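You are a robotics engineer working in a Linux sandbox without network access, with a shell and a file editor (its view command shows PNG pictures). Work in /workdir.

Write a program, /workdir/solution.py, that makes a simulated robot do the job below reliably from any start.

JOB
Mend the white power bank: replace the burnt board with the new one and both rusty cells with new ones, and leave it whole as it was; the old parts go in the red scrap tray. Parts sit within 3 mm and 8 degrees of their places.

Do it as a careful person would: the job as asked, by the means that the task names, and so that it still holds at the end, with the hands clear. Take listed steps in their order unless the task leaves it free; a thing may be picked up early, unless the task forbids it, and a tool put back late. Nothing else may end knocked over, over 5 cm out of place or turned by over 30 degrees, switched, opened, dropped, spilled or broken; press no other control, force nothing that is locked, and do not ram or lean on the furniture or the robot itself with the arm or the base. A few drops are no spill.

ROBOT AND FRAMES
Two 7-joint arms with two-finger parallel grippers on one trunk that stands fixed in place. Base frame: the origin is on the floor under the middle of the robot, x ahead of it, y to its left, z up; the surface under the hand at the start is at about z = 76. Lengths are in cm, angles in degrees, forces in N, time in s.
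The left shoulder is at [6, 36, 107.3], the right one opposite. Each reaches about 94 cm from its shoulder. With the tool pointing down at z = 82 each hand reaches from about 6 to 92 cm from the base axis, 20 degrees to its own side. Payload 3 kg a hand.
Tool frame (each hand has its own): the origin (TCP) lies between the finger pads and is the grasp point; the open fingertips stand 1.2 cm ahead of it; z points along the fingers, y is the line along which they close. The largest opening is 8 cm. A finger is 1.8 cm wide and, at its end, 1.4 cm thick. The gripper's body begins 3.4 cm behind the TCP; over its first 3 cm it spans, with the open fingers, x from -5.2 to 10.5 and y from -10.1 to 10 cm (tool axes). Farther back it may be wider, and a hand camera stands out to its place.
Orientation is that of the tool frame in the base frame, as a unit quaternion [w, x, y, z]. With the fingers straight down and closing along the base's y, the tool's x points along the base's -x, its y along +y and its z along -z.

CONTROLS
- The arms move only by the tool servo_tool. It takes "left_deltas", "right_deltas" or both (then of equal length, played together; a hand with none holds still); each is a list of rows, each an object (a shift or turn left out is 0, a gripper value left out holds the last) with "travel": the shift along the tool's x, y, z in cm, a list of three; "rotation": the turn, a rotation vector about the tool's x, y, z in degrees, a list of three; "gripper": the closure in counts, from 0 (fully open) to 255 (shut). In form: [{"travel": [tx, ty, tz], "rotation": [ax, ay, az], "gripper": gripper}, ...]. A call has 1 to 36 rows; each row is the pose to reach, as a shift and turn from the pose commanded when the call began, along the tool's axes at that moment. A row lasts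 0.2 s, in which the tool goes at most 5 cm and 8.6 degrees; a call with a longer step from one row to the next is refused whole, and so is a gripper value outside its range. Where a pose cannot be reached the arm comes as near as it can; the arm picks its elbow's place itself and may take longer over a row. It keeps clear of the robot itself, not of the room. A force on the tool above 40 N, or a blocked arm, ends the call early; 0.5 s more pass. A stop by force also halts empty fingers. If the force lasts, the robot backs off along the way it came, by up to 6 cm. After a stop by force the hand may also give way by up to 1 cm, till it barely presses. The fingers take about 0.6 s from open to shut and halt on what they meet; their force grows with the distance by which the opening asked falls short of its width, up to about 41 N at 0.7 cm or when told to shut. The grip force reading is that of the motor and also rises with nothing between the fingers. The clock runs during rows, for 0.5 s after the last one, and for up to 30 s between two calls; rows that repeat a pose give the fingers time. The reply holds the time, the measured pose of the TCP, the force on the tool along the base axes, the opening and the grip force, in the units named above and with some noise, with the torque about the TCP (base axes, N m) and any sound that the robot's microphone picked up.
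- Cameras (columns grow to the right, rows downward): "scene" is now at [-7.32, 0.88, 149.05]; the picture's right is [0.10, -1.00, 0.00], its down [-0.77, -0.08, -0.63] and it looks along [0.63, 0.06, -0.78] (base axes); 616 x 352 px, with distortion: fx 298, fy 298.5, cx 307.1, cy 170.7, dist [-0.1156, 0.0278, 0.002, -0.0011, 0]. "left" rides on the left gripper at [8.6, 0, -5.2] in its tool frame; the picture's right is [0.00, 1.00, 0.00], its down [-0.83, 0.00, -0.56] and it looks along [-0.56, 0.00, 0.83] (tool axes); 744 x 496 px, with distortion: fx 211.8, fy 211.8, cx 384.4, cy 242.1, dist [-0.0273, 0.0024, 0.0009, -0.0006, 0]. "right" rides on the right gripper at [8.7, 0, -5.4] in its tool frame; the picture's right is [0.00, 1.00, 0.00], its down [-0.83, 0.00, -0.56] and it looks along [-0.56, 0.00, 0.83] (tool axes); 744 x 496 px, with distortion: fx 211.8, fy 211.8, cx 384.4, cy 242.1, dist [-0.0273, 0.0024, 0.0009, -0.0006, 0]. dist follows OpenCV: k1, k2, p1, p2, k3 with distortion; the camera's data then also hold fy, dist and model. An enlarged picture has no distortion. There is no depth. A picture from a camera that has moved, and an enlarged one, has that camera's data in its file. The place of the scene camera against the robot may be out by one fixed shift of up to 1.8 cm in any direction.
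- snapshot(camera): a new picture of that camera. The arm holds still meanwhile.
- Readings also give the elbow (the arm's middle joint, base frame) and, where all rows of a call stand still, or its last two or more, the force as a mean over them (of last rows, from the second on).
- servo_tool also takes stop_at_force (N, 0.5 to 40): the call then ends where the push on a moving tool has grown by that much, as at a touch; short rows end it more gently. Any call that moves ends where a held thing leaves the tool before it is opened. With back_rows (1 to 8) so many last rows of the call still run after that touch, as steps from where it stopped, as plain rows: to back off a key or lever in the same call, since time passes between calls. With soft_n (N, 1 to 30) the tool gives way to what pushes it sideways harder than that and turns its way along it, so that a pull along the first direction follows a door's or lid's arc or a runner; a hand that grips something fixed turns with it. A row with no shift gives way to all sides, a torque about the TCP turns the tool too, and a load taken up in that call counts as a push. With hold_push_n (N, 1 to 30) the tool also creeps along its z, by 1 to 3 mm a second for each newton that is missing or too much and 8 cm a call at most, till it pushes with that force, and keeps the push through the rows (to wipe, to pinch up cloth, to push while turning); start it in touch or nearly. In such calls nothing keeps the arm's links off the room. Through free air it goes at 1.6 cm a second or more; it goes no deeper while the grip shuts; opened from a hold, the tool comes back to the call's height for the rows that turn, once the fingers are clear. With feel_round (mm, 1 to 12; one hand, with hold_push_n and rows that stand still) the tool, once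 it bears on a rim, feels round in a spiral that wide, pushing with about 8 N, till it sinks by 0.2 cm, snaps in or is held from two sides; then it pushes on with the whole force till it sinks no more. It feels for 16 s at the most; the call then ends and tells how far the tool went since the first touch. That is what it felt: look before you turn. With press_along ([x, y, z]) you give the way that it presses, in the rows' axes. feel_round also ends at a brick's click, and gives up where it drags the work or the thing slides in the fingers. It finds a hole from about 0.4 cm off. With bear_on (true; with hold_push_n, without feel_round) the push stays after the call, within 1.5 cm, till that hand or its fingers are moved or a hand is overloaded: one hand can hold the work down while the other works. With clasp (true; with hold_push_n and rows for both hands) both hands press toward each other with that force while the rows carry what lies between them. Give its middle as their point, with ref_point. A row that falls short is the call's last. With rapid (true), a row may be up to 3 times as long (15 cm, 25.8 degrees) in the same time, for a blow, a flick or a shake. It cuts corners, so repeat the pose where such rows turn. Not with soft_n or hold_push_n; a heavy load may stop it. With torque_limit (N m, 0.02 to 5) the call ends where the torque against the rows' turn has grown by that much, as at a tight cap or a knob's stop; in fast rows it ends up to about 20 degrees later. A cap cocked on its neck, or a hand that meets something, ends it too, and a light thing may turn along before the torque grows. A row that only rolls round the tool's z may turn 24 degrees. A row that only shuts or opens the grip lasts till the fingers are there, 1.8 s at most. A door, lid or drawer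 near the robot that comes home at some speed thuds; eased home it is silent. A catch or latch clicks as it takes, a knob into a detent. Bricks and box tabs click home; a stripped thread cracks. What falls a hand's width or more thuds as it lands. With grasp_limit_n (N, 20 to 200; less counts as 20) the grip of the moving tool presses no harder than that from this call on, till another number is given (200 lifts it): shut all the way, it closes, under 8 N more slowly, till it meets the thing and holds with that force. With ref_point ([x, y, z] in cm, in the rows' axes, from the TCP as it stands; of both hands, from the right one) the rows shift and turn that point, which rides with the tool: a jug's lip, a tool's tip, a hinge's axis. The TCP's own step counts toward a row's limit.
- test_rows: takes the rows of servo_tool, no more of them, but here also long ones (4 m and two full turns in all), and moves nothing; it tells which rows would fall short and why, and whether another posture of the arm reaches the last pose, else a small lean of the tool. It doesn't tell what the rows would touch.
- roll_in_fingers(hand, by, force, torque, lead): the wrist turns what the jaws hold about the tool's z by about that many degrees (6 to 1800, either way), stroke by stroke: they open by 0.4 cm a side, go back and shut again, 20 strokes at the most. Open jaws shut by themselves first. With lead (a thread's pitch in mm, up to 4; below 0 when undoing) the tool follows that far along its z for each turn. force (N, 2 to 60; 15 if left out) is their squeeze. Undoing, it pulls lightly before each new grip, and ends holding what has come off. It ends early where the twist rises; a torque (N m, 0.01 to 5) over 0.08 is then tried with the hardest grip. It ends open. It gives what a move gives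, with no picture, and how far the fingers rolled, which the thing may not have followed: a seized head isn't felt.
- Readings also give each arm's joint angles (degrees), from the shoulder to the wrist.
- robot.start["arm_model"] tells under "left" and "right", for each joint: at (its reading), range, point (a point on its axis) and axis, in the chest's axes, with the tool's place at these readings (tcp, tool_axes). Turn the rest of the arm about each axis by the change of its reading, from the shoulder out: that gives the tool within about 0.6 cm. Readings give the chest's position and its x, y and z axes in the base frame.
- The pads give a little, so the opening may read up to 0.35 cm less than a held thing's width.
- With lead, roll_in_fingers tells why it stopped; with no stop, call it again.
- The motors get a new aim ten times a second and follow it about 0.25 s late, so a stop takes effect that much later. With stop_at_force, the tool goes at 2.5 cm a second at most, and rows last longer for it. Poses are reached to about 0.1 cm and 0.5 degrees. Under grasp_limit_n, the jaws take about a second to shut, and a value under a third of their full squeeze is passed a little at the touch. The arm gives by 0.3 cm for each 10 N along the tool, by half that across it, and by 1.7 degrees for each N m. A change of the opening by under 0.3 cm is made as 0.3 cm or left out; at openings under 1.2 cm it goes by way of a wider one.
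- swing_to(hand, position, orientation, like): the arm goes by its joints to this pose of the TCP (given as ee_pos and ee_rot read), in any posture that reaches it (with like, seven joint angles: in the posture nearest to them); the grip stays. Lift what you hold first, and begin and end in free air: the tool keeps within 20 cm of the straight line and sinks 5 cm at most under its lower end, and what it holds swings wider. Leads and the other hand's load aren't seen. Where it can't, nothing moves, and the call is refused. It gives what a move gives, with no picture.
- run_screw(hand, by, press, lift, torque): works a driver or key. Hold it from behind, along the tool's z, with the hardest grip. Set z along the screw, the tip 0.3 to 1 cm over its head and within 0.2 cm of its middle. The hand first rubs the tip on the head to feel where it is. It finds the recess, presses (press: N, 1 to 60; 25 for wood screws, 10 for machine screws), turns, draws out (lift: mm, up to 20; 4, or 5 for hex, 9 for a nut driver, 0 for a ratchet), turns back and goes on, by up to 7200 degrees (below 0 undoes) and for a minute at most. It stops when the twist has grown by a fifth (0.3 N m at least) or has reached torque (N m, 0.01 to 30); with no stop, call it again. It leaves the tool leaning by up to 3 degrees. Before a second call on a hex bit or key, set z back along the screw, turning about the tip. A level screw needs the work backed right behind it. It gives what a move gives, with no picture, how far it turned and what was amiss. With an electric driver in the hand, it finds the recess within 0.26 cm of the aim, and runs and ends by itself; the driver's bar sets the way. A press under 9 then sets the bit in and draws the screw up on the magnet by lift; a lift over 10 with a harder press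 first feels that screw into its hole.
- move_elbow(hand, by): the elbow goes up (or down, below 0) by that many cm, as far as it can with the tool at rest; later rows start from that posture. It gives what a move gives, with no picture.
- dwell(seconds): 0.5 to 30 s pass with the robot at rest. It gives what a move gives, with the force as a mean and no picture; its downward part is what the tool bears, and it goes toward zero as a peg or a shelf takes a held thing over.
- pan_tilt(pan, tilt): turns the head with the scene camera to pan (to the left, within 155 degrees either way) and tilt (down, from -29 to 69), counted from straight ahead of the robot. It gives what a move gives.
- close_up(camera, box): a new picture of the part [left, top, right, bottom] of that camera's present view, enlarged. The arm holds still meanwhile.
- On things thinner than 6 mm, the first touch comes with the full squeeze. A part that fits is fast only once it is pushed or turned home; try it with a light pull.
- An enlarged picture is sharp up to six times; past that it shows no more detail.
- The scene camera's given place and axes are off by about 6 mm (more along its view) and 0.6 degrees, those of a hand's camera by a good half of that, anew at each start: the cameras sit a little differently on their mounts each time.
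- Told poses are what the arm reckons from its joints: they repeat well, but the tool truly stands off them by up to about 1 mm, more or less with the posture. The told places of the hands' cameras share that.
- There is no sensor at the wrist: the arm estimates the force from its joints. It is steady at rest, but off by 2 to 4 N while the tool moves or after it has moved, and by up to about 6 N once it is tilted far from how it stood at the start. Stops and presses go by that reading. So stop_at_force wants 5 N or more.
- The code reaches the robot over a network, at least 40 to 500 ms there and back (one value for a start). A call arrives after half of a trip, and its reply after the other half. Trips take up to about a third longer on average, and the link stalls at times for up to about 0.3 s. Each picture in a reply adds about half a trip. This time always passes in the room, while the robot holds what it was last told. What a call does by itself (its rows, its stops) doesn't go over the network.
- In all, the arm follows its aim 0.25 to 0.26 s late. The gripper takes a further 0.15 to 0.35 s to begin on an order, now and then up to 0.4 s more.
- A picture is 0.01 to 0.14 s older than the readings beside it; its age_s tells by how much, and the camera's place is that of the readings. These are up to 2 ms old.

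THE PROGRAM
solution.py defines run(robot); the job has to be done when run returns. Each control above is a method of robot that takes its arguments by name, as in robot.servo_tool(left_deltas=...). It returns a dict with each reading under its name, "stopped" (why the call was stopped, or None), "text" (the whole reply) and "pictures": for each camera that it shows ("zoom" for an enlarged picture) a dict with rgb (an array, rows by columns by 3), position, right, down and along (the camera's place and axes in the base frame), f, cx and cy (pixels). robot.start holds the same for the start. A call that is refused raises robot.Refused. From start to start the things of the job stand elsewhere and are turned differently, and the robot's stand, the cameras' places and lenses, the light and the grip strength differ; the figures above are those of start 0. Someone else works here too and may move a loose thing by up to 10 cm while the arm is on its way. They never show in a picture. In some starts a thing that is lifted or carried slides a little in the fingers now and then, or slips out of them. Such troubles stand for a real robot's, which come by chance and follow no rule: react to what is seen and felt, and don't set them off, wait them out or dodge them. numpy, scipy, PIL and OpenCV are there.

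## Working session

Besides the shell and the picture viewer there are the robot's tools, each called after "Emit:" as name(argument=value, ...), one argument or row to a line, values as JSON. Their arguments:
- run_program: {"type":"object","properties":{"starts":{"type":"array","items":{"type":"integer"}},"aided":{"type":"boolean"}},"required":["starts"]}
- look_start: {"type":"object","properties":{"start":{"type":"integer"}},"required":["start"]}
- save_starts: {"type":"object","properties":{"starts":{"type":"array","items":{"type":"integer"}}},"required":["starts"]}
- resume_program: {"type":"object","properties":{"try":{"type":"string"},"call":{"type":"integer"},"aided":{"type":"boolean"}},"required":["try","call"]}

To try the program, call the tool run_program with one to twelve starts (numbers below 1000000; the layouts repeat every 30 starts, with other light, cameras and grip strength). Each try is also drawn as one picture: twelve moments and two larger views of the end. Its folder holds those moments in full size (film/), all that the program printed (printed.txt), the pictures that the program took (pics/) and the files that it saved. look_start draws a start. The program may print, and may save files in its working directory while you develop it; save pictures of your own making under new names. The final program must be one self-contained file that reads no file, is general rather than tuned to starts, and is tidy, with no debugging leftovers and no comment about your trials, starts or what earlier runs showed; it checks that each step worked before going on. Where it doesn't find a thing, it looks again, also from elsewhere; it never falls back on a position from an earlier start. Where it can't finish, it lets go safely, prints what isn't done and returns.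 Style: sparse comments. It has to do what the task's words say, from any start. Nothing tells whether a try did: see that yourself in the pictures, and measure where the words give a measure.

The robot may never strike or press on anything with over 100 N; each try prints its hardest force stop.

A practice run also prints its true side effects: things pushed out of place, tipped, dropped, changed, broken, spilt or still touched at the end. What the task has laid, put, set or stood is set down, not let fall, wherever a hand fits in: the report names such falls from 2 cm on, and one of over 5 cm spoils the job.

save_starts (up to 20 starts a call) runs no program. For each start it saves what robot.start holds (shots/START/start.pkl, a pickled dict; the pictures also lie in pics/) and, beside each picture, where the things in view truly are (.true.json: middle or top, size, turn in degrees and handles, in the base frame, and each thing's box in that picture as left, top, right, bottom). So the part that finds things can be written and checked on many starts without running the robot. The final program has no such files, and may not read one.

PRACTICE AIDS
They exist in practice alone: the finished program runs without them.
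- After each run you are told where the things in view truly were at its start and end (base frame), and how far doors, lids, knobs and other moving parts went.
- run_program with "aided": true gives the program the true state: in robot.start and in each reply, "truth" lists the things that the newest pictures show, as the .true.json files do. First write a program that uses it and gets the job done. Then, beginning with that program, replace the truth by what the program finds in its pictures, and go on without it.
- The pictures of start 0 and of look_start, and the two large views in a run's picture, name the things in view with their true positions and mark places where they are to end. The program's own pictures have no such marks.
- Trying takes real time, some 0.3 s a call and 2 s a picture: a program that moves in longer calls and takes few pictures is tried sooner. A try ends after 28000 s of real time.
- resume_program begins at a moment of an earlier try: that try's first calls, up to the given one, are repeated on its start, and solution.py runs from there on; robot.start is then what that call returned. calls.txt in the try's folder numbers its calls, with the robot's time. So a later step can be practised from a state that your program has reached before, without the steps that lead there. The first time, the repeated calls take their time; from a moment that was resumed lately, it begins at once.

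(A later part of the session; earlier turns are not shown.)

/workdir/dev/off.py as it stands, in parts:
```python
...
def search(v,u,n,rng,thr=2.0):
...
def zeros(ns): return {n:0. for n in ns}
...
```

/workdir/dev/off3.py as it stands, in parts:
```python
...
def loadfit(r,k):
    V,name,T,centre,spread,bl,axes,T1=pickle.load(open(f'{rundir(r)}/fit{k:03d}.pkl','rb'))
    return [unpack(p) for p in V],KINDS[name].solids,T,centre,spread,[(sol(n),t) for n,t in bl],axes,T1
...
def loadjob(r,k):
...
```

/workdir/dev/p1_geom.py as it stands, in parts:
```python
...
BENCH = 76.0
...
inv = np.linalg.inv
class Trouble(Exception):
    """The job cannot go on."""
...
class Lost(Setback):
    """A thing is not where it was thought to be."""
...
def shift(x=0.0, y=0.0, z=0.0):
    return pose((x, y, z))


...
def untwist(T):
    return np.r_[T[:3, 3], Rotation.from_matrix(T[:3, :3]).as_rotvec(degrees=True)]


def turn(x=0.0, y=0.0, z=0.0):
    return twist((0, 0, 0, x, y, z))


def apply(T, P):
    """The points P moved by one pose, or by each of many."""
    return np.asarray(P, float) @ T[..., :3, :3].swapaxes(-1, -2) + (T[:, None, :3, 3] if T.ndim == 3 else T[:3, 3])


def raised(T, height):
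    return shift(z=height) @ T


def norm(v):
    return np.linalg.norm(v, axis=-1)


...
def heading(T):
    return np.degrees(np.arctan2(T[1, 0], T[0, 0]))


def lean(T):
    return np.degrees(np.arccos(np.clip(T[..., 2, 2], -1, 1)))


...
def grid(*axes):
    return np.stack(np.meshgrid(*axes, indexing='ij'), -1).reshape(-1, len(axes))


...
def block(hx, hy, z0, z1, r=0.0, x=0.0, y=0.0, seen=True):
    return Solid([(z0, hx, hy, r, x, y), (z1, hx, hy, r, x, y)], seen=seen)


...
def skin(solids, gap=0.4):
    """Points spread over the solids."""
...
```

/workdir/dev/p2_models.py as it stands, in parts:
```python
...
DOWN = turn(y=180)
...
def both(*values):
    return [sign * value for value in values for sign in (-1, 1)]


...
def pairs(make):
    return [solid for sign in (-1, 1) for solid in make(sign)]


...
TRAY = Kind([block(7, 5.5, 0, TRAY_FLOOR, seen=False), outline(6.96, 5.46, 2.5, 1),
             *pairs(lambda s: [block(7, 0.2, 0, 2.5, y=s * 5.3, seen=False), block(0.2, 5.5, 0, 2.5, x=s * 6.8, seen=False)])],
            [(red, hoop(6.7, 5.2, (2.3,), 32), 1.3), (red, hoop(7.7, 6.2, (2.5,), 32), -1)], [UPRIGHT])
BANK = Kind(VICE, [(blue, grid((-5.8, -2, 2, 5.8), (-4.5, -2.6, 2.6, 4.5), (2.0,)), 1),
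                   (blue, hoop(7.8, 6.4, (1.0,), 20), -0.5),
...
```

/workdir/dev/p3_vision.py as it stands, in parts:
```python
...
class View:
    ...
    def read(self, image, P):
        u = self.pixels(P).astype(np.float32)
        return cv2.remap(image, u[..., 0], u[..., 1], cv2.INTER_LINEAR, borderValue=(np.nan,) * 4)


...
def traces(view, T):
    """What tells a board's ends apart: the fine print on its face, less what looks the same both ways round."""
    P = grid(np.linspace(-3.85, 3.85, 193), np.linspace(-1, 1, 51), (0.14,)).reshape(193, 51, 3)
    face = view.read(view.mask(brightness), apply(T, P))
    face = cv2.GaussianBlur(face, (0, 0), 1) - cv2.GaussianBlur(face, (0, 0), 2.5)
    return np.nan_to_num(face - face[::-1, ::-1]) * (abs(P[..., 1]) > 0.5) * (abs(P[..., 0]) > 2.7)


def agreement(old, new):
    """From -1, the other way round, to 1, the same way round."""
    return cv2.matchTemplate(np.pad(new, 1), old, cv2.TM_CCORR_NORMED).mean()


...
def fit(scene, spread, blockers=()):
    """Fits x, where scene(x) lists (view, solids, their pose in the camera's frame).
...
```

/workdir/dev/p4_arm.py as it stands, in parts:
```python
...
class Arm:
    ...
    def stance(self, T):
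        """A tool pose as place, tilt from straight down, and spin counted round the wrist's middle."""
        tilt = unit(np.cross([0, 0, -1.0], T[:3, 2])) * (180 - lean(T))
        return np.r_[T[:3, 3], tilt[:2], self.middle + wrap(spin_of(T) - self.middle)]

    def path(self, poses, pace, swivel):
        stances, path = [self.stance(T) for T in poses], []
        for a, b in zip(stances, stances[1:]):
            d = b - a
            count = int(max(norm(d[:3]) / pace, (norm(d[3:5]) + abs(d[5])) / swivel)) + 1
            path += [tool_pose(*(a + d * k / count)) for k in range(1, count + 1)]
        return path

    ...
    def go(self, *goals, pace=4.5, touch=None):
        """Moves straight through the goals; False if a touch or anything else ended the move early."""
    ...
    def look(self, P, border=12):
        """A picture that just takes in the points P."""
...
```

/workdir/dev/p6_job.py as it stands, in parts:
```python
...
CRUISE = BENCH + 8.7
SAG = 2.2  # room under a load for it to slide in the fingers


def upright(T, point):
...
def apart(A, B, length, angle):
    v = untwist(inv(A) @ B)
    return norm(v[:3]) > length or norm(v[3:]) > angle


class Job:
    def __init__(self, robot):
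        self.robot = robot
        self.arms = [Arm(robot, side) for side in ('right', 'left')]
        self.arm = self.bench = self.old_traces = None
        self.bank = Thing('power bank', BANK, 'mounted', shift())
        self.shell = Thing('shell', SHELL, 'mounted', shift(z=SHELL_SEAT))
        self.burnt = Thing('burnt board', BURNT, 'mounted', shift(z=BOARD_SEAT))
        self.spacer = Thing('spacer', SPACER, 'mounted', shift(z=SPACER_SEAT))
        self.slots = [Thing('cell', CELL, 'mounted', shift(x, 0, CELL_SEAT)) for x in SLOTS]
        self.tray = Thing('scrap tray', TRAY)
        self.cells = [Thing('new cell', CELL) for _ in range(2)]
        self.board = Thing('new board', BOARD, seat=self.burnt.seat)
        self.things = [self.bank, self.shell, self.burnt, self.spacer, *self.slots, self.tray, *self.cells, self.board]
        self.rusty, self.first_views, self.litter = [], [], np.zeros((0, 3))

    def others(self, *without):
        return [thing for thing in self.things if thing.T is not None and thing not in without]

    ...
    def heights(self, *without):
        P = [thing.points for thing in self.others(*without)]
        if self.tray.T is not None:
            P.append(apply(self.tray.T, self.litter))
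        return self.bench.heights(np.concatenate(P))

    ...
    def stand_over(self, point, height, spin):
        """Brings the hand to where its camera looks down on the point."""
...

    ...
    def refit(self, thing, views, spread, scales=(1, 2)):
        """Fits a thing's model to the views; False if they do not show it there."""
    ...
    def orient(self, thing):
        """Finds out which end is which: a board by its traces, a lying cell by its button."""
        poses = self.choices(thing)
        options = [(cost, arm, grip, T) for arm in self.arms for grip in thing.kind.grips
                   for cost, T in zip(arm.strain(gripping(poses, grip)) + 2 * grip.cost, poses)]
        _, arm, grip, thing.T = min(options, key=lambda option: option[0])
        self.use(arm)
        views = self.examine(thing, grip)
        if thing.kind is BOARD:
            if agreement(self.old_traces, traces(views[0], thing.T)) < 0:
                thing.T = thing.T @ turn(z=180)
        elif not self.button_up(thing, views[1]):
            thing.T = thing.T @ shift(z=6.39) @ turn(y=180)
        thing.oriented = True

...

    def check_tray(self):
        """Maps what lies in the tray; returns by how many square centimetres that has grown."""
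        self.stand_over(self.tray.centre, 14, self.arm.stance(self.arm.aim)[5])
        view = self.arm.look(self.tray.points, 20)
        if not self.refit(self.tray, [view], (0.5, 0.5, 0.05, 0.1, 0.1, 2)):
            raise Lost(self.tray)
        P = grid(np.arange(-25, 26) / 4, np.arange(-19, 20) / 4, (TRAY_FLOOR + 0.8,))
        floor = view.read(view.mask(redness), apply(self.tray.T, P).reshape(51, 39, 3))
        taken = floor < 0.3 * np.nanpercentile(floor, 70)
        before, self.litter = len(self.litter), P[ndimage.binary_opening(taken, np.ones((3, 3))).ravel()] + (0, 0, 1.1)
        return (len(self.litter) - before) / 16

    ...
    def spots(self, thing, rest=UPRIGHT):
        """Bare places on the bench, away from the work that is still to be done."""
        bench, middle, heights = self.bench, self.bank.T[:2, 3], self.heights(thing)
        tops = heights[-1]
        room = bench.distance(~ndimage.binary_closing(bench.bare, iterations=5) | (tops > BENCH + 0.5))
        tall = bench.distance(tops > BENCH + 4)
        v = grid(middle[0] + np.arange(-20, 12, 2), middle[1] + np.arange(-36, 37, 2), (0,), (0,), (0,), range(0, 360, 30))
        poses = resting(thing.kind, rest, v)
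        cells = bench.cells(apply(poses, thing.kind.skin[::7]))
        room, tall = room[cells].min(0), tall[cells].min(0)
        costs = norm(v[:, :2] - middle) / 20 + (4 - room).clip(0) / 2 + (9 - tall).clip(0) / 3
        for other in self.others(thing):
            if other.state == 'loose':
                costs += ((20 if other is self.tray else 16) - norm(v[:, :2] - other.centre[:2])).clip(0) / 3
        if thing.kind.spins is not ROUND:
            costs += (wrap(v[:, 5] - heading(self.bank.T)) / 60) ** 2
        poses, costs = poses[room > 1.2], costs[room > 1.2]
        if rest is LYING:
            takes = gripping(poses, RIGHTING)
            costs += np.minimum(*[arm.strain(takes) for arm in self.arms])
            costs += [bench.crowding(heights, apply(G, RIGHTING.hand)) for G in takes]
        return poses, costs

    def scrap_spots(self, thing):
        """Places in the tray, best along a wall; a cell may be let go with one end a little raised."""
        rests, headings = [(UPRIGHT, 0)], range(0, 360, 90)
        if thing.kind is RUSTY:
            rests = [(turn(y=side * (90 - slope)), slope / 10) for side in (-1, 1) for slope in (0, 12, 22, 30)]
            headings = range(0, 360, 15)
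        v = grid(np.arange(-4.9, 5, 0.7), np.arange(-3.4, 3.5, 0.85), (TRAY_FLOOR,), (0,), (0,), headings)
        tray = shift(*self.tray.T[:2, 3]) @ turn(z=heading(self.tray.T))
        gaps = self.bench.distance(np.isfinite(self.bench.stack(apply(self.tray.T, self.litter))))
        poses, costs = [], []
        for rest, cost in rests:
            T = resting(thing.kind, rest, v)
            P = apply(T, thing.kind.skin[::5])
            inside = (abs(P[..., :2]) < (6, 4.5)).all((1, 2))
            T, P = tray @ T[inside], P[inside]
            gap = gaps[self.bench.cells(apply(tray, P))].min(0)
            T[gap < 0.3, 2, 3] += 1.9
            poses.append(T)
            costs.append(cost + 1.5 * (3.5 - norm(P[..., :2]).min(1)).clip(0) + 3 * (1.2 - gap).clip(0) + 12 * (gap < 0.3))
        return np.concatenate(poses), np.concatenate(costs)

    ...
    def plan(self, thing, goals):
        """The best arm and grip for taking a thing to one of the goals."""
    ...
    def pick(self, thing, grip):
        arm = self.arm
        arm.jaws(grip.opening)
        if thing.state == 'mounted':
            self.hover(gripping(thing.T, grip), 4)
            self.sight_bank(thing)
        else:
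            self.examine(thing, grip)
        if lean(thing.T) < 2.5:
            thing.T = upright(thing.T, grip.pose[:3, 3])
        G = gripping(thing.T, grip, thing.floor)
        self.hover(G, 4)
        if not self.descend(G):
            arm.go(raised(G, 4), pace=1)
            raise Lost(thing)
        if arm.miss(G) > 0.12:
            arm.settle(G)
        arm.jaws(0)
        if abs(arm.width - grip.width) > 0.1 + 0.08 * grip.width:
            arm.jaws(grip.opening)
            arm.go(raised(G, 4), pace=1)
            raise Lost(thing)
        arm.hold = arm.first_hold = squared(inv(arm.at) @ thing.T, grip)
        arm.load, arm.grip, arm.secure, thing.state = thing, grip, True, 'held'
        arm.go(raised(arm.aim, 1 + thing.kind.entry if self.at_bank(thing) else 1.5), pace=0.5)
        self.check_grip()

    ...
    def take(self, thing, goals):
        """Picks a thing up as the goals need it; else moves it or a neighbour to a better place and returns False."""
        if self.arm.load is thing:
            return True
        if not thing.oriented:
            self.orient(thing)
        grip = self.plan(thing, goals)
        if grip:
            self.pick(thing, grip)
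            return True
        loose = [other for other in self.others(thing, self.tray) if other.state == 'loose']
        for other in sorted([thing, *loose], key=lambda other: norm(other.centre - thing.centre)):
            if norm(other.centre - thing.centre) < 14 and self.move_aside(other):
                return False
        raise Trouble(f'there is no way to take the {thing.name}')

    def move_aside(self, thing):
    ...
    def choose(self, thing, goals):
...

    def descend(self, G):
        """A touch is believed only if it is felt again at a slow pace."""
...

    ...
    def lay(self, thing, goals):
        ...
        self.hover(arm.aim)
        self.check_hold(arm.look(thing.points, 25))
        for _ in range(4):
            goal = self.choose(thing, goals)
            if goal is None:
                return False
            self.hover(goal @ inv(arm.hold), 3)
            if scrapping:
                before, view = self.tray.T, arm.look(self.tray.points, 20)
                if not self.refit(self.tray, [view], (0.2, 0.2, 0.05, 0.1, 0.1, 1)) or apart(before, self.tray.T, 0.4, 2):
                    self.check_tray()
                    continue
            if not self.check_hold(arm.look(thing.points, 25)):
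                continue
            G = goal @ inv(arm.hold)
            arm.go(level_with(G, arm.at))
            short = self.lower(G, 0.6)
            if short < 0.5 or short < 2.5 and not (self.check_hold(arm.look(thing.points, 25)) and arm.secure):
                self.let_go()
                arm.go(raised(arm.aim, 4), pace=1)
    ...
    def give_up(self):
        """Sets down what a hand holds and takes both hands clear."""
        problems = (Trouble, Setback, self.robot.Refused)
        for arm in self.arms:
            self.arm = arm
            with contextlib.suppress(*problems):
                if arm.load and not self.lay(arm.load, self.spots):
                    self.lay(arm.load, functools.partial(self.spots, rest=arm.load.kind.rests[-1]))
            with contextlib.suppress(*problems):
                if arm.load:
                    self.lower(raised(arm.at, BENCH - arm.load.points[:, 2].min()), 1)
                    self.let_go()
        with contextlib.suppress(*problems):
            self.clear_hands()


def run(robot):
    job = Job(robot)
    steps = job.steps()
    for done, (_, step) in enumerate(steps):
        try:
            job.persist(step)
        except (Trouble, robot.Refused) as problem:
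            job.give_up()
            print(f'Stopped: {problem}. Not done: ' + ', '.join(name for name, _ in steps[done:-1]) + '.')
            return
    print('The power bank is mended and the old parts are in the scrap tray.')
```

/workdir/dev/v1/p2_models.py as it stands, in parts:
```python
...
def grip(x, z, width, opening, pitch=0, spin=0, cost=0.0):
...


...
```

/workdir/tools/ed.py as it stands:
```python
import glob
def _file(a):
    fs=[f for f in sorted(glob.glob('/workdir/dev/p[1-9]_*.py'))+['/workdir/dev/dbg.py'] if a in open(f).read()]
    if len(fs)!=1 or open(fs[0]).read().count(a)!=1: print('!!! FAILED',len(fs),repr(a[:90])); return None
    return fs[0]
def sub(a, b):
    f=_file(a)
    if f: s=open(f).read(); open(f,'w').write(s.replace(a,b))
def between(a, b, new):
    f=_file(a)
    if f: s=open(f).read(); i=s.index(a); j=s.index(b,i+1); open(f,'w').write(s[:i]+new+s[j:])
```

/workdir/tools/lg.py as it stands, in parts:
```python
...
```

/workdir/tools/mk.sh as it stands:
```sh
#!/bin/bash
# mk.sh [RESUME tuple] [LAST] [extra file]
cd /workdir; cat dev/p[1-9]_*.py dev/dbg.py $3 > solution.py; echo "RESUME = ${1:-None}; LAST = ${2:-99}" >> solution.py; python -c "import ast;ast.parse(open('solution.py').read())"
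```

View /workdir/pics/m.png

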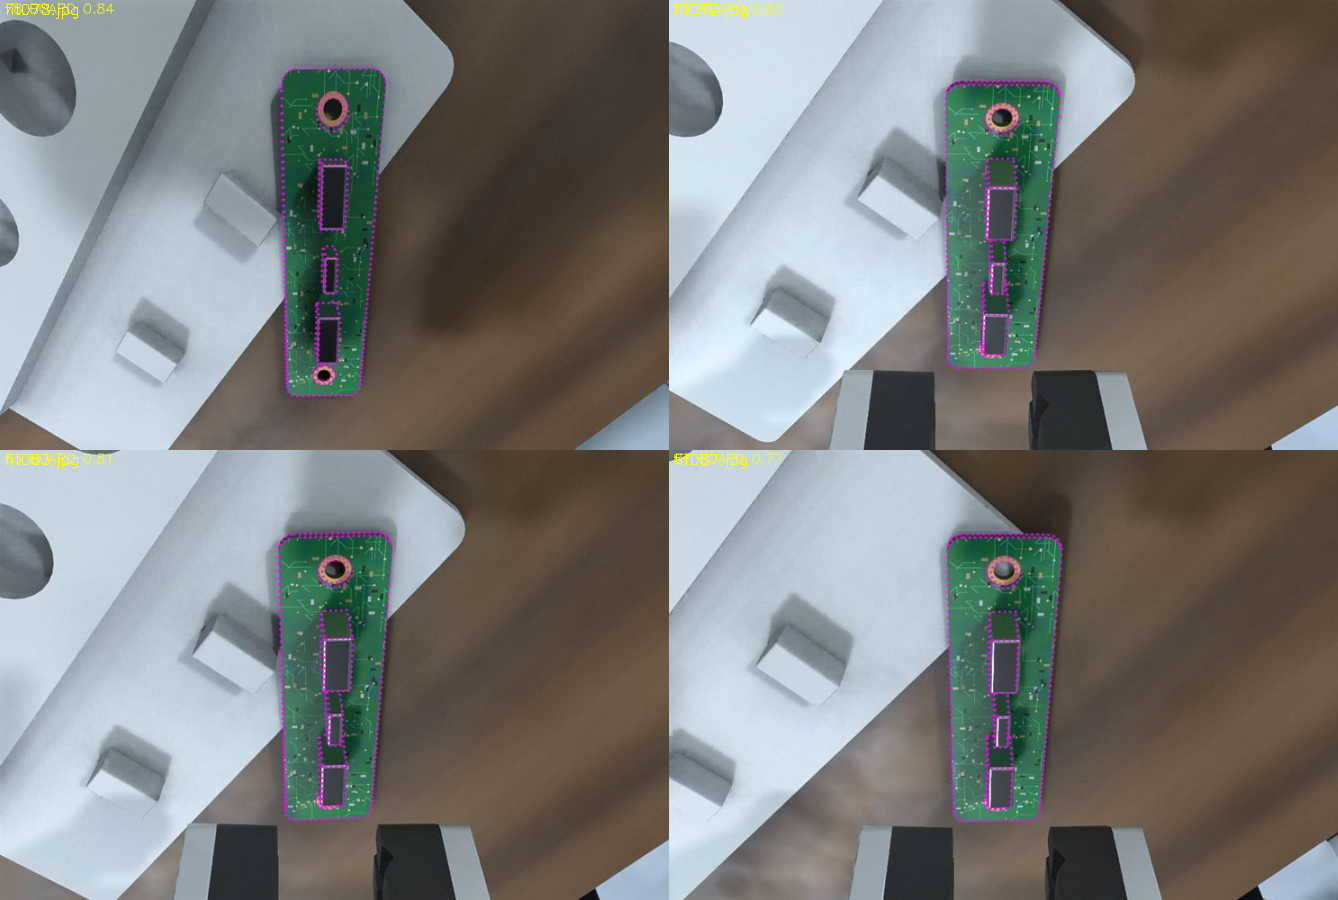

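```bash
cd /workdir && for s in 1020 1037 1048; do echo == $s; python tools/lg.py 028_start$s 3 7 2 | grep -E "STEP|TRAY|choose|lower|plan|STOP|tray" | cut -c1-170; done
```

```text
== 1020
65 STEP 3 scrapping the burnt board (real 246s)
68 plan burnt board left (([0 , -1.6, 0 , -180.]), .24, .0) [54.96 6.01 87.33 .07 -.23 -89.97]
80 choose (([54.96, 26.64, 78.08, -.02, -.26, .07]), 'lean 0')
82 fit013 TRAY v1 sp.20 share .91 d [0 .01 .02 -.04 0 -.09] at [54.96 24.53 75.97] h-90.0 l.1
86 {'stop_at_force': 6} STOP: touch row 10 [] [55.02, 26.5, 78.06] F [1.8, -.2, .7] w .22
86 lower short -.03 [-.06 -.13 .03 .16 -.26 .03]
90 fit016 TRAY v1 sp.50 share .97 d [.03 0 0 0 .01 .09] at [54.95 24.5 75.97] h-90.0 l.1
90 tray grown 14.9 total 14.9
90 STEP 4 taking the spacer off (real 339s)
92 plan spacer left (([0 , -1.42, 0 , -180.]), 2.3, .0) [54.97 6.01 86.27 .01 -.02 -90.01]
101 choose (([46.97, 42.03, 77.4 , .28, -.1 , -90.12]), 'lean 0')
106 {'stop_at_force': 6} STOP: touch row 9 [] [46.99, 42.11, 77.39] F [.5, -.9, -.6] w 2.3
106 lower short -.01 [.08 .02 .01 -.01 -.04 -.06]
109 STEP 5 finding the rusty cells (real 411s)
112 STEP 6 scrapping the first rusty cell (real 424s)
114 plan rusty cell left (([0 , -5.9, 30. , 0]), 1.75, .0) [54.97 4.96 84.66 30.07 -.01 -90.]
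127 choose (([52.66, 20.92, 80.11, -7.95, -28.91, -15.27]), 'lean 60')
129 fit026 TRAY v1 sp.20 share .97 d [-.2 .36 -.14 -.09 -.01 .02] at [55.31 24.7 75.83] h-89.9 l.2
131 fit027 TRAY v1 sp.50 share 1.00 d [.17 -.37 .1 -.01 -.03 0] at [54.94 24.53 75.93] h-89.9 l.2
131 tray grown .4 total 15.4
132 choose (([52.65, 20.95, 80.11, -7.94, -28.92, -15.25]), 'lean 60')
134 fit028 TRAY v1 sp.20 share .96 d [-.11 .27 -.16 -.01 -.02 .03] at [55.21 24.64 75.77] h-89.9 l.2
138 {'stop_at_force': 6} STOP: touch row 12 [] [52.55, 20.89, 80.02] F [1.5, 1.1, .3] w 1.71
138 lower short -.10 [.1 -.08 .06 0 -.52 .4]
143 fit031 TRAY v1 sp.50 share .96 d [.01 -.32 -.11 -.02 0 -.07] at [54.89 24.62 75.67] h-90.0 l.2
143 tray grown 12.9 total 28.3
143 STEP 7 scrapping the second rusty cell (real 530s)
145 plan rusty cell left (([0 , -5.9, -30. , 0]), 1.75, .0) [54.99 9.22 84.67 -29.93 .01 -90.01]
154 choose (([57.98, 29.54, 80.15, .11, 30.75, -.15]), 'lean 60')
156 fit035 TRAY v1 sp.20 share .94 d [.05 -.04 -.1 0 .01 -.1] at [54.85 24.58 75.56] h-90.1 l.2
160 {'stop_at_force': 6} STOP: touch row 12 [] [57.97, 29.54, 79.99] F [-1.4, -1.0, -1.0] w 1.74
160 lower short -.17 [-.09 .01 .15 .02 .21 -.25]
164 fit038 TRAY v1 sp.50 share .92 d [-.21 .14 .09 -.03 .02 .67] at [54.99 24.79 75.65] h-89.4 l.2
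164 tray grown 13.8 total 42.1
== 1037
65 STEP 3 scrapping the burnt board (real 225s)
67 plan burnt board right (([0 , -1.6, 0 , 0]), .24, .0) [54.95 -9.03 87.38 .12 -.26 90.04]
76 choose (([54.9 , 7.42, 77.96, 0 , -.26, .03]), 'lean 0')
78 fit013 TRAY v1 sp.20 share .90 d [-.01 -.04 .06 .01 -.01 -.02] at [54.99 9.5 76.02] h90.0 l.0
82 {'stop_at_force': 6} STOP: touch row 11 [] [54.84, 7.48, 77.98] F [.3, -2.1, 1.5] w .23
82 lower short .03 [.06 .07 -.03 -.2 .14 -.02]
86 fit016 TRAY v1 sp.50 share .99 d [.01 -.02 -.02 -.02 .01 .04] at [55. 9.5 75.99] h90.0 l.0
86 tray grown 15.1 total 15.1
86 STEP 4 taking the spacer off (real 309s)
89 plan spacer left (([0 , -1.42, 0 , -180.]), 2.3, .0) [55.04 -9.02 86.31 -.05 -.04 -90.04]
98 choose (([45.01, 26.92, 77.39, .2 , .07, -90.18]), 'lean 0')
103 {'stop_at_force': 6} STOP: touch row 10 [] [45.03, 26.88, 77.34] F [-1.2, .2, 1.2] w 2.3
103 lower short -.04 [-.03 .02 .04 -.01 -.01 -.08]
106 STEP 5 finding the rusty cells (real 383s)
109 STEP 6 scrapping the first rusty cell (real 393s)
111 plan rusty cell left (([0 , -5.9, -30. , 0]), 1.75, .0) [55. -10.09 84.67 -29.99 -.04 -90.02]
120 choose (([58.05, 13.1 , 80.19, 7.56, 29.26, -14.6]), 'lean 60')
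122 fit026 TRAY v1 sp.20 share .99 d [.05 .08 -.01 -.01 -.01 -.08] at [54.92 9.55 75.98] h89.9 l.0
126 lower short -.24 [-.17 .04 .18 -.04 .07 -.13]
130 fit029 TRAY v1 sp.50 share 1.00 d [-.04 -.04 -.01 .01 -.01 .04] at [54.96 9.51 75.96] h90.0 l.0
130 tray grown 13.5 total 28.6
130 STEP 7 scrapping the second rusty cell (real 469s)
132 plan rusty cell left (([0 , -5.9, 20. , 0]), 1.75, .0) [54.98 -5.92 84.66 20.09 -.08 -90.]
141 choose (([53.45, 4.61, 80.09, -.1 , -39.83, -.08]), 'lean 60')
143 fit033 TRAY v1 sp.20 share .98 d [-.04 .04 -.02 .02 .02 .01] at [54.92 9.48 75.94] h90.0 l.0
147 {'stop_at_force': 6} STOP: touch row 12 [] [53.45, 4.62, 79.99] F [-.5, 1.4, 1.1] w 1.75
147 lower short -.10 [.07 .01 .07 .15 -.53 -.11]
152 fit036 TRAY v1 sp.50 share 1.00 d [-.51 .01 .03 -.04 0 .74] at [54.91 8.97 75.97] h90.7 l.0
152 tray grown 12.8 total 41.4
== 1048
65 STEP 3 scrapping the burnt board (real 211s)
67 plan burnt board right (([0 , -1.6, 0 , -180.]), .24, .0) [50. -8.98 87.4 .08 -.28 90.17]
76 choose (([49.93, 11.64, 77.99, .06, -.26, .03]), 'lean 0')
78 fit013 TRAY v1 sp.20 share .91 d [-.01 .06 .04 -.01 -.01 0] at [50. 9.55 76.01] h-89.9 l.0
82 {'stop_at_force': 6} STOP: touch row 11 [] [50.08, 11.73, 78.02] F [-.9, .0, 1.8] w .22
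82 lower short .03 [-.15 .09 -.03 -.1 .3 .13]
86 fit016 TRAY v1 sp.50 share .98 d [.04 0 .01 .03 .01 .09] at [50. 9.52 76.01] h-89.8 l.0
86 tray grown 15.1 total 15.1
86 STEP 4 taking the spacer off (real 285s)
88 plan spacer right (([0 , -1.42, 0 , -180.]), 2.3, .0) [50. -8.99 86.3 -.04 .04 90.13]
97 choose (([37.98, 24.94, 77.38, -.34, -.02, 90.73]), 'lean 0')
102 {'stop_at_force': 6} STOP: touch row 11 [] [37.94, 24.91, 77.36] F [-1.2, -.6, 1.1] w 2.3
102 lower short -.01 [.03 .03 .01 .16 -.19 -.17]
105 STEP 5 finding the rusty cells (real 347s)
108 STEP 6 scrapping the first rusty cell (real 358s)
110 plan rusty cell right (([0 , -5.9, 30. , 0]), 1.75, .0) [49.98 -5.86 84.67 -30.08 -.03 90.16]
124 choose (([46.78, 4.61, 80.2 , .42, -29.9 , .66]), 'lean 60')
126 fit026 TRAY v1 sp.20 share .89 d [.03 .01 -.07 -.15 .01 -.15] at [50. 9.49 75.94] h-90.0 l.1
130 {'stop_at_force': 6} STOP: touch row 11 [] [46.72, 4.56, 80.17] F [-1.0, -.4, -.4] w 1.73
130 lower short -.04 [.06 -.05 .01 .36 -.39 .04]
135 fit029 TRAY v1 sp.50 share .98 d [-.03 -.04 .04 .05 0 .15] at [49.97 9.52 75.98] h-89.8 l.1
135 tray grown 11.6 total 26.8
135 STEP 7 scrapping the second rusty cell (real 439s)
137 plan rusty cell right (([0 , -5.9, 20. , 0]), 1.75, .0) [50. -10.06 84.71 -20.04 .04 90.15]
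146 choose (([46.72, 14.41, 80.1 , -.09, -39.81, -.09]), 'lean 60')
148 fit033 TRAY v1 sp.20 share .93 d [-.04 .03 .03 .03 -.02 .03] at [50. 9.56 76.01] h-89.8 l.1
152 {'stop_at_force': 6} STOP: touch row 12 [] [46.66, 14.42, 80.04] F [-1.1, .3, 1.1] w 1.73
152 lower short -.06 [.08 .01 .02 -.28 .18 .03]
157 fit036 TRAY v1 sp.50 share .99 d [-.22 -.06 0 .04 0 -.5] at [49.94 9.78 76.02] h-90.3 l.0
157 tray grown 15.6 total 42.3
```

```bash
cd /workdir && cat > /tmp/e.py <<'E'
exec(open('tools/ed.py').read())
sub("self.rusty, self.first_views, self.litter = [], [], np.zeros((0, 3))","self.rusty, self.first_views, self.felt, self.litter = [], [], [], np.zeros((0, 3))")
sub('''        P = [thing.points for thing in self.others(*without)]
        if self.tray.T is not None:
            P.append(apply(self.tray.T, self.litter))
''','''        P = [thing.points for thing in self.others(*without)] + self.felt
        if self.tray.T is not None:
            P.append(apply(self.tray.T, np.r_[self.litter, OVER_RIM]))
''')
sub('''SAG = 2.2  # room under a load for it to slide in the fingers
''','''SAG = 2.2  # room under a load for it to slide in the fingers
OVER_RIM = TRAY.skin[TRAY.skin[:, 2] > 2.4] + (0, 0, 0.35)
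''')
sub('''        if not self.descend(G):
            arm.go(raised(G, 4), pace=1)
''','''        if not self.descend(G):
            self.felt.append(apply(arm.at, grid((0,), both(grip.opening / 2 + 1), (1.1,))))
            arm.go(raised(G, 4), pace=1)
''')
sub('''        arm.load, arm.grip, arm.secure, thing.state = thing, grip, True, 'held'
''','''        arm.load, arm.grip, arm.secure, thing.state, self.felt = thing, grip, True, 'held', []
''')
sub('''        raise Trouble(f'there is no way to take the {thing.name}')
''','''        if not self.felt:
            raise Trouble(f'there is no way to take the {thing.name}')
        self.felt = []
        return False
''')
between('''    def check_tray(self):''','''        P = grid(np.arange(-25, 26) / 4''','''    def sight_tray(self):
        """Takes the tray's place anew; returns the view."""
        tray = self.tray
        tray.T = shift(*tray.T[:2, 3], BENCH) @ turn(z=heading(tray.T))
        view = self.arm.look(tray.points, 20)
        if not self.refit(tray, [view], (0.4, 0.4, 0.03, 0.1, 0.1, 2)):
            raise Lost(tray)
        return view

    def check_tray(self):
        """Maps what lies in the tray; returns by how many square centimetres that has grown."""
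        self.stand_over(self.tray.centre, 14, self.arm.stance(self.arm.aim)[5])
        view = self.sight_tray()
''')
between('''                before, view = self.tray.T, arm.look(self.tray.points, 20)''','''                    self.check_tray()
                    continue''','''                before = self.tray.T
                self.sight_tray()
                if apart(before, self.tray.T, 0.6, 2):
''')
E
python /tmp/e.py; grep -h "traces agree" runs/02[4-8]*/log.txt | awk '{print $NF}' | tr -d '-' | sort -n | head -12 | xargs; grep -n "def lay" -A32 dev/p6_job.py
```

```text
0.22 0.24 0.39 0.40 0.40 0.40 0.41 0.41 0.42 0.43 0.43 0.44
496:    def lay(self, thing, goals):
497-        arm, scrapping = self.arm, goals == self.scrap_spots
498-        self.hover(arm.aim)
499-        self.check_hold(arm.look(thing.points, 25))
500-        for _ in range(4):
501-            goal = self.choose(thing, goals)
502-            if goal is None:
503-                return False
504-            self.hover(goal @ inv(arm.hold), 3)
505-            if scrapping:
506-                before = self.tray.T
507-                self.sight_tray()
508-                if apart(before, self.tray.T, 0.6, 2):
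509-                    self.check_tray()
510-                    continue
511-            if not self.check_hold(arm.look(thing.points, 25)):
512-                continue
513-            G = goal @ inv(arm.hold)
514-            arm.go(level_with(G, arm.at))
515-            short = self.lower(G, 0.6)
516-            if short < 0.5 or short < 2.5 and not (self.check_hold(arm.look(thing.points, 25)) and arm.secure):
517-                self.let_go()
518-                arm.go(raised(arm.aim, 4), pace=1)
519-                if scrapping:
520-                    self.write_off(thing)
521-                elif not self.refit(thing, [arm.look(thing.points, 25)], (0.2, 0.2, 0.1, 1, 1, 2)):
522-                    raise Lost(thing)
523-                return True
524-            arm.go(raised(arm.aim, 3), pace=1)
525-            self.survey()
526-        return False
527-
528-    def write_off(self, thing):
```

```bash
cd /workdir && cat > dev/t23.py <<'E'
exec(open('/workdir/dev/off3.py').read())
import re
for d in sorted(glob.glob('/workdir/runs/02[4678]_*')):
    r=os.path.basename(d); L=open(d+'/log.txt').read().split('\n')
    for i,l in enumerate(L):
        if 'traces agree' in l:
            k=int(re.search(r'fit(\d+)',L[i-1])[1]); V,sol_,T,c,sp,bl,ax,T1=loadfit(r,k)
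            old=pickle.load(open(d+'/state11.pkl','rb'))['traces']
            a=[agreement(old,traces(v,T1)) for v in V]
            if min(map(abs,a))<0.35: print(r,l[-5:],np.round(a,2),k)
# scrap plans
for d in sorted(glob.glob('/workdir/runs/028_*')):
    r=os.path.basename(d); out=[]
    for k in (3,6,7):
        j=loadjob(r,k); t=j.burnt if k==3 else j.rusty[k-6]
        g=j.plan(t,j.scrap_spots); arm=j.arm
        arm.grip=g; arm.hold=inv(g.pose); P=j.choose(t,j.scrap_spots)
        out.append(f"{arm.side[0]} pitch {untwist(inv(DOWN)@g.pose)[4]:.0f} lean {lean(P):.0f} {apply(inv(j.tray.T)@P,t.kind.middle).round(1)} tilt {180-lean(P@g.pose):.0f}")
    print(r,' | '.join(out))
E
python dev/t23.py
```

```text
024_start84  0.24 [0.24 0.44] 86
027_start116  0.52 [0.51 0.34] 92
028_start1037 -0.22 [-0.23 -0.48] 77
028_start1020 l pitch -0 lean 0 [-2.1 -0.   1. ] tilt 0 | l pitch 30 lean 60 [2.1 0.8 2.8] tilt 30 | l pitch -30 lean 60 [-4.9 -0.   3.1] tilt 30
028_start1036 l pitch 0 lean 0 [-2.1 -0.   1. ] tilt 0 | l pitch -30 lean 60 [-3.5 -0.   2.8] tilt 30 | l pitch -30 lean 60 [-1.4 -0.9  2.8] tilt 30
028_start1037 r pitch 0 lean 0 [-2.1  0.   1. ] tilt 0 | l pitch -30 lean 60 [3.5 0.  2.8] tilt 30 | l pitch -30 lean 60 [1.4 0.9 2.8] tilt 30
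028_start1042 l pitch 0 lean 0 [ 2.1 -0.   1. ] tilt 0 | l pitch 20 lean 60 [-2.1  0.   2.8] tilt 40 | l pitch -30 lean 60 [-1.4  0.9  2.8] tilt 30
028_start1043 l pitch -0 lean 0 [2.1 0.  1. ] tilt 0 | l pitch 20 lean 60 [-2.1  0.   2.8] tilt 40 | l pitch 20 lean 60 [-1.4 -0.8  2.8] tilt 40
028_start1045 l pitch -0 lean 0 [2.1 0.  1.1] tilt 0 | l pitch 30 lean 60 [-2.1 -0.8  2.8] tilt 30 | l pitch 30 lean 60 [-1.4 -0.8  2.9] tilt 30
028_start1047 l pitch 0 lean 0 [-2.1  0.   1.1] tilt 0 | l pitch -20 lean 60 [3.5 0.  2.9] tilt 40 | r pitch 30 lean 60 [ 2.1 -0.8  2.9] tilt 30
028_start1048 r pitch -0 lean 0 [-2.1 -0.   1. ] tilt 0 | l pitch 20 lean 60 [2.1 0.  2.8] tilt 40 | r pitch 20 lean 60 [ 1.4 -0.   2.8] tilt 40
```

```bash
cd /workdir && cat > /tmp/e.py <<'E'
exec(open('tools/ed.py').read())
sub("np.r_[self.litter, OVER_RIM]","self.litter")
sub("OVER_RIM = TRAY.skin[TRAY.skin[:, 2] > 2.4] + (0, 0, 0.35)\n","")
sub("if agreement(self.old_traces, traces(views[0], thing.T)) < 0:","if sum(agreement(self.old_traces, traces(view, thing.T)) for view in views) < 0:")
E
python /tmp/e.py; grep -n "STEP 11" runs/028_start1047/log.txt; tools/mk.sh "('028_start1047',11)" 11
```

```text
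168:[245 422s] STEP 11 fitting the new board  (real 811s)
```

Emit:
resume_program(
  try="028_start1047",
  call=245,
)

```text
start 1047: the program ran to its end; ended at 568 s after 99 calls; force stops 0; side effects: none; picture: runs/029_start1047/film.png
truly, at the start (base frame, cm): green cell middle [51.0, -16.7, 79.2], turned 108.0 degrees; green cell middle [68.7, -30.3, 79.2], turned -123.0 degrees; new board middle [52.9, -33.6, 77.0], turned -54.0 degrees; white outer shell middle [60.0, -9.0, 83.5], turned -90.0 degrees; burnt board middle [60.0, -9.0, 86.4], turned -90.0 degrees; scrap top [60.0, 9.5, 76.4], turned -90.0 degrees; alcohol dish middle [79.0, -33.0, 84.4], slid to -0.0 (shut 0.0, open 0.7); new parts stand middle [58.0, -31.1, 76.7], turned -91.0 degrees; alcohol dispenser middle [79.0, -33.0, 79.7], turned 90.0 degrees; red scrap tray middle [60.0, 9.5, 77.2], turned -90.0 degrees; glue tin lid middle [79.0, -23.0, 77.7], turned 90.0 degrees; blue bench vice middle [60.9, -9.0, 78.0], turned -90.0 degrees; tin of ultraviolet glue middle [79.0, -23.0, 77.0], turned 90.0 degrees; tool pot middle [79.5, -13.8, 80.9], turned 90.0 degrees; screen cleaner spray trigger middle [93.6, -12.5, 94.0], turned to -0.0 degrees (shut 0.0, open 20.0); glue brush middle [87.0, -27.1, 76.6], turned 96.0 degrees
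truly, at the end (base frame, cm): green cell middle [60.0, -10.1, 82.0], turned 122.0 degrees; green cell middle [60.0, -7.9, 82.0], turned -90.0 degrees; green cell middle [60.0, -5.9, 82.0], turned -159.0 degrees; green cell middle [60.0, -12.1, 82.0], turned -90.0 degrees; orange cell spacer middle [60.1, -9.0, 85.6], turned -90.0 degrees; new board middle [60.1, -9.0, 86.4], turned -90.0 degrees; white outer shell middle [50.1, 27.0, 79.8], turned -90.0 degrees; burnt board middle [60.1, 7.2, 77.0], turned 2.0 degrees; rusty cell middle [58.8, 14.6, 77.3], turned -93.0 degrees; rusty cell middle [60.4, 4.3, 77.3], turned 86.0 degrees; scrap top [60.0, 9.3, 76.4], turned -89.0 degrees; new parts stand middle [57.9, -31.1, 76.7], turned -91.0 degrees
truly, parts that move: alcohol dish slides from 0 (shut) to 7 (open) mm: -0 at the start, -0 to -0 on the way, -0 at the end; screen cleaner spray trigger turns from 0 (shut) to 20 (open) degrees: -0 at the start, -0 to -0 on the way, -0 at the end; cell charger key slides from 0 (shut) to 2 (open) mm: -0 at the start, -0 to -0 on the way, -0 at the end; warming plate key slides from 0 (shut) to 2 (open) mm: -0 at the start, -0 to -0 on the way, -0 at the end; warming plate dial turns from -90 (shut) to 90 (open) degrees: -90 at the start, -90 to -90 on the way, -90 at the end; ultraviolet lamp box key slides from 0 (shut) to 2 (open) mm: -0 at the start, -0 to -0 on the way, -0 at the end; ultraviolet box lid turns from 0 (shut) to 100 (open) degrees: -0 at the start, -0 to -0 on the way, -0 at the end
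The power bank is mended and the old parts are in the scrap tray.
```

```bash
cd /workdir && python tools/lg.py 029_start1047 11 14 0 | cut -c1-200
```

```text
245 STEP 11 fitting the new board (real 543s)
249 traces agree .50
249 traces agree .45
251 plan new board right (([0 , -1.6, 0 , -180.]), .24, .0) [52.83 -33.63 77.91 -.79 -5.41 125.91]
259 LOST new board in pick line 1282
259 RECOVER new board loose
286 overviews 1
286 likeness SHELL [.95]
286 likeness TRAY [1.21]
286 find BOARD 1.11 (([52.72, -33.57, 76.92]), 'h125 l9')
291 traces agree .38
291 traces agree .45
291 plan new board right None None
293 plan new board right (([1.7, -1.6, 0 , -180.]), .5, 0) [51.8 -32.31 77.78 .78 -7.58 125.99]
311 lower short -.03 [-.06 .01 .03 .03 .06 .22]
316 plan new board right (([0 , -1.6, 0 , -180.]), .24, .0) [48.01 -21. 77.57 -.02 -.01 89.91]
338 lower short .01 [-.01 -.01 -.01 -.13 .08 -.13]
341 seated True True [-.02 .07 .02 0 .03 .1]
341 STEP 14 clearing the hands (real 730s)
342 END
```

```bash
cd /workdir && awk 'length>120 {print FILENAME": "FNR": "length}' dev/p[1-6]_*.py; cat dev/p[1-6]_*.py > /tmp/s.py; python - <<'E'
import ast,re,collections
src=open('/tmp/s.py').read(); t=ast.parse(src)
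names=[n.name for n in ast.walk(t) if isinstance(n,(ast.FunctionDef,ast.ClassDef))]
names+=[x.id for n in t.body if isinstance(n,ast.Assign) for tt in n.targets for x in ast.walk(tt) if isinstance(x,ast.Name)]
names+=[n.attr for n in ast.walk(t) if isinstance(n,ast.Attribute) and isinstance(n.ctx,ast.Store)]
for n in sorted(set(names)):
    c=len(re.findall(r'\b'+n+r'\b',src))
    if c<2: print('unused',n)
E
python -m pyflakes /tmp/s.py 2>&1 | head; grep -n "#" /tmp/s.py
```

```text
dev/p2_models.py: 189: 127
dev/p6_job.py: 310: 123
dev/p6_job.py: 345: 123
unused __post_init__
unused run
python3.13: No module named pyflakes
33:# ---------------------------------------------------------------- poses
93:# ---------------------------------------------------------------- shapes
161:# ---------------------------------------------------------------- colours
215:# ---------------------------------------------------------------- the hand
246:# ---------------------------------------------------------------- the things
250:    pose: np.ndarray  # of the tool in the thing's frame
254:    exact: bool = False  # good for fitting the part into the bank
255:    skew: float = 0.0  # the hand comes turned by so much, and the closing pads turn the thing
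269:    entry: float = 0.0  # how far over its seat it first meets the bank
327:RIGHTING = grips(5.7, 1.75, 3.4, (-45,), (0,))[0]  # stands a lying cell up
358:    state: str = 'loose'  # or mounted, held, scrapped
359:    seat: np.ndarray = None  # in the bank's frame
361:    oriented: bool = True  # whether it is known which end is which
380:# ---------------------------------------------------------------- pictures
398:        self.screen = np.broadcast_to(0, self.rgb.shape[:2])  # points lower than this are hidden
464:# ---------------------------------------------------------------- finding things by colour
531:# ---------------------------------------------------------------- fitting models to edges
644:# ---------------------------------------------------------------- an arm
796:# ---------------------------------------------------------------- the bench
801:    MARGINS = ((0.25, 0, np.inf), (0.5, 0.1, 10), (1, 0.2, 4), (1.75, 0.3, 1.5))  # sideways, upward, cost
891:# ---------------------------------------------------------------- the job
894:SHARE = 0.45  # of a model's edges that a picture has to show
896:SAG = 2.2  # room under a load for it to slide in the fingers
956:    # ------------------------------------------------------------ moving about
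1016:    # ------------------------------------------------------------ finding things
1190:    # ------------------------------------------------------------ places to put things
1240:    # ------------------------------------------------------------ picking up
1361:    # ------------------------------------------------------------ putting down
1485:    # ------------------------------------------------------------ the steps
```

```bash
cd /workdir && cat > /tmp/e.py <<'E'
exec(open('tools/ed.py').read())
sub('''             *pairs(lambda s: [block(7, 0.2, 0, 2.5, y=s * 5.3, seen=False), block(0.2, 5.5, 0, 2.5, x=s * 6.8, seen=False)])],
''','''             *pairs(lambda s: [block(7, 0.2, 0, 2.5, y=s * 5.3, seen=False),
                               block(0.2, 5.5, 0, 2.5, x=s * 6.8, seen=False)])],
''')
sub('''        v = grid(middle[0] + np.arange(-20, 12, 2), middle[1] + np.arange(-36, 37, 2), (0,), (0,), (0,), range(0, 360, 30))
''','''        v = grid(middle[0] + range(-20, 12, 2), middle[1] + range(-36, 37, 2), (0,), (0,), (0,), range(0, 360, 30))
''')
sub('''            costs.append(cost + 1.5 * (3.5 - norm(P[..., :2]).min(1)).clip(0) + 3 * (1.2 - gap).clip(0) + 12 * (gap < 0.3))
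''','''            central = (3.5 - norm(P[..., :2]).min(1)).clip(0)
            costs.append(cost + 1.5 * central + 3 * (1.2 - gap).clip(0) + 12 * (gap < 0.3))
''')
sub('''        problems = (Trouble, Setback, self.robot.Refused)
''','')
s=open('dev/p6_job.py').read().replace('contextlib.suppress(*problems)','contextlib.suppress(Exception)').replace('except (Trouble, robot.Refused) as problem:','except Exception as problem:')
open('dev/p6_job.py','w').write(s)
E
python /tmp/e.py; python -c "
import numpy as np; m=np.array([1.5,2]); print(m[0]+range(-4,3,2))"; tail -32 dev/p6_job.py; sed -i 's/^DROP_P, DROP_N = .*/DROP_P, DROP_N = {"*": 0.15, "rusty cell": 0.6, "burnt board": 0.5}, 3/' dev/drop.py; tools/mk.sh None 99 dev/drop.py
```

```text
[-2.5 -0.5  1.5  3.5]
                ('putting the spacer back', lambda: self.mount(self.spacer)),
                ('fitting the new board', lambda: self.mount(self.board)),
                ('putting the shell back', lambda: self.mount(self.shell)),
                ('pressing the shell home', self.press_shell),
                ('clearing the hands', self.clear_hands)]

    def give_up(self):
        """Sets down what a hand holds and takes both hands clear."""
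        for arm in self.arms:
            self.arm = arm
                if arm.load and not self.lay(arm.load, self.spots):
                    self.lay(arm.load, functools.partial(self.spots, rest=arm.load.kind.rests[-1]))
                if arm.load:
                    self.lower(raised(arm.at, BENCH - arm.load.points[:, 2].min()), 1)
                    self.let_go()
            self.clear_hands()


def run(robot):
    job = Job(robot)
    steps = job.steps()
    for done, (_, step) in enumerate(steps):
        try:
            job.persist(step)
        except Exception as problem:
            job.give_up()
            print(f'Stopped: {problem}. Not done: ' + ', '.join(name for name, _ in steps[done:-1]) + '.')
            return
    print('The power bank is mended and the old parts are in the scrap tray.')
```

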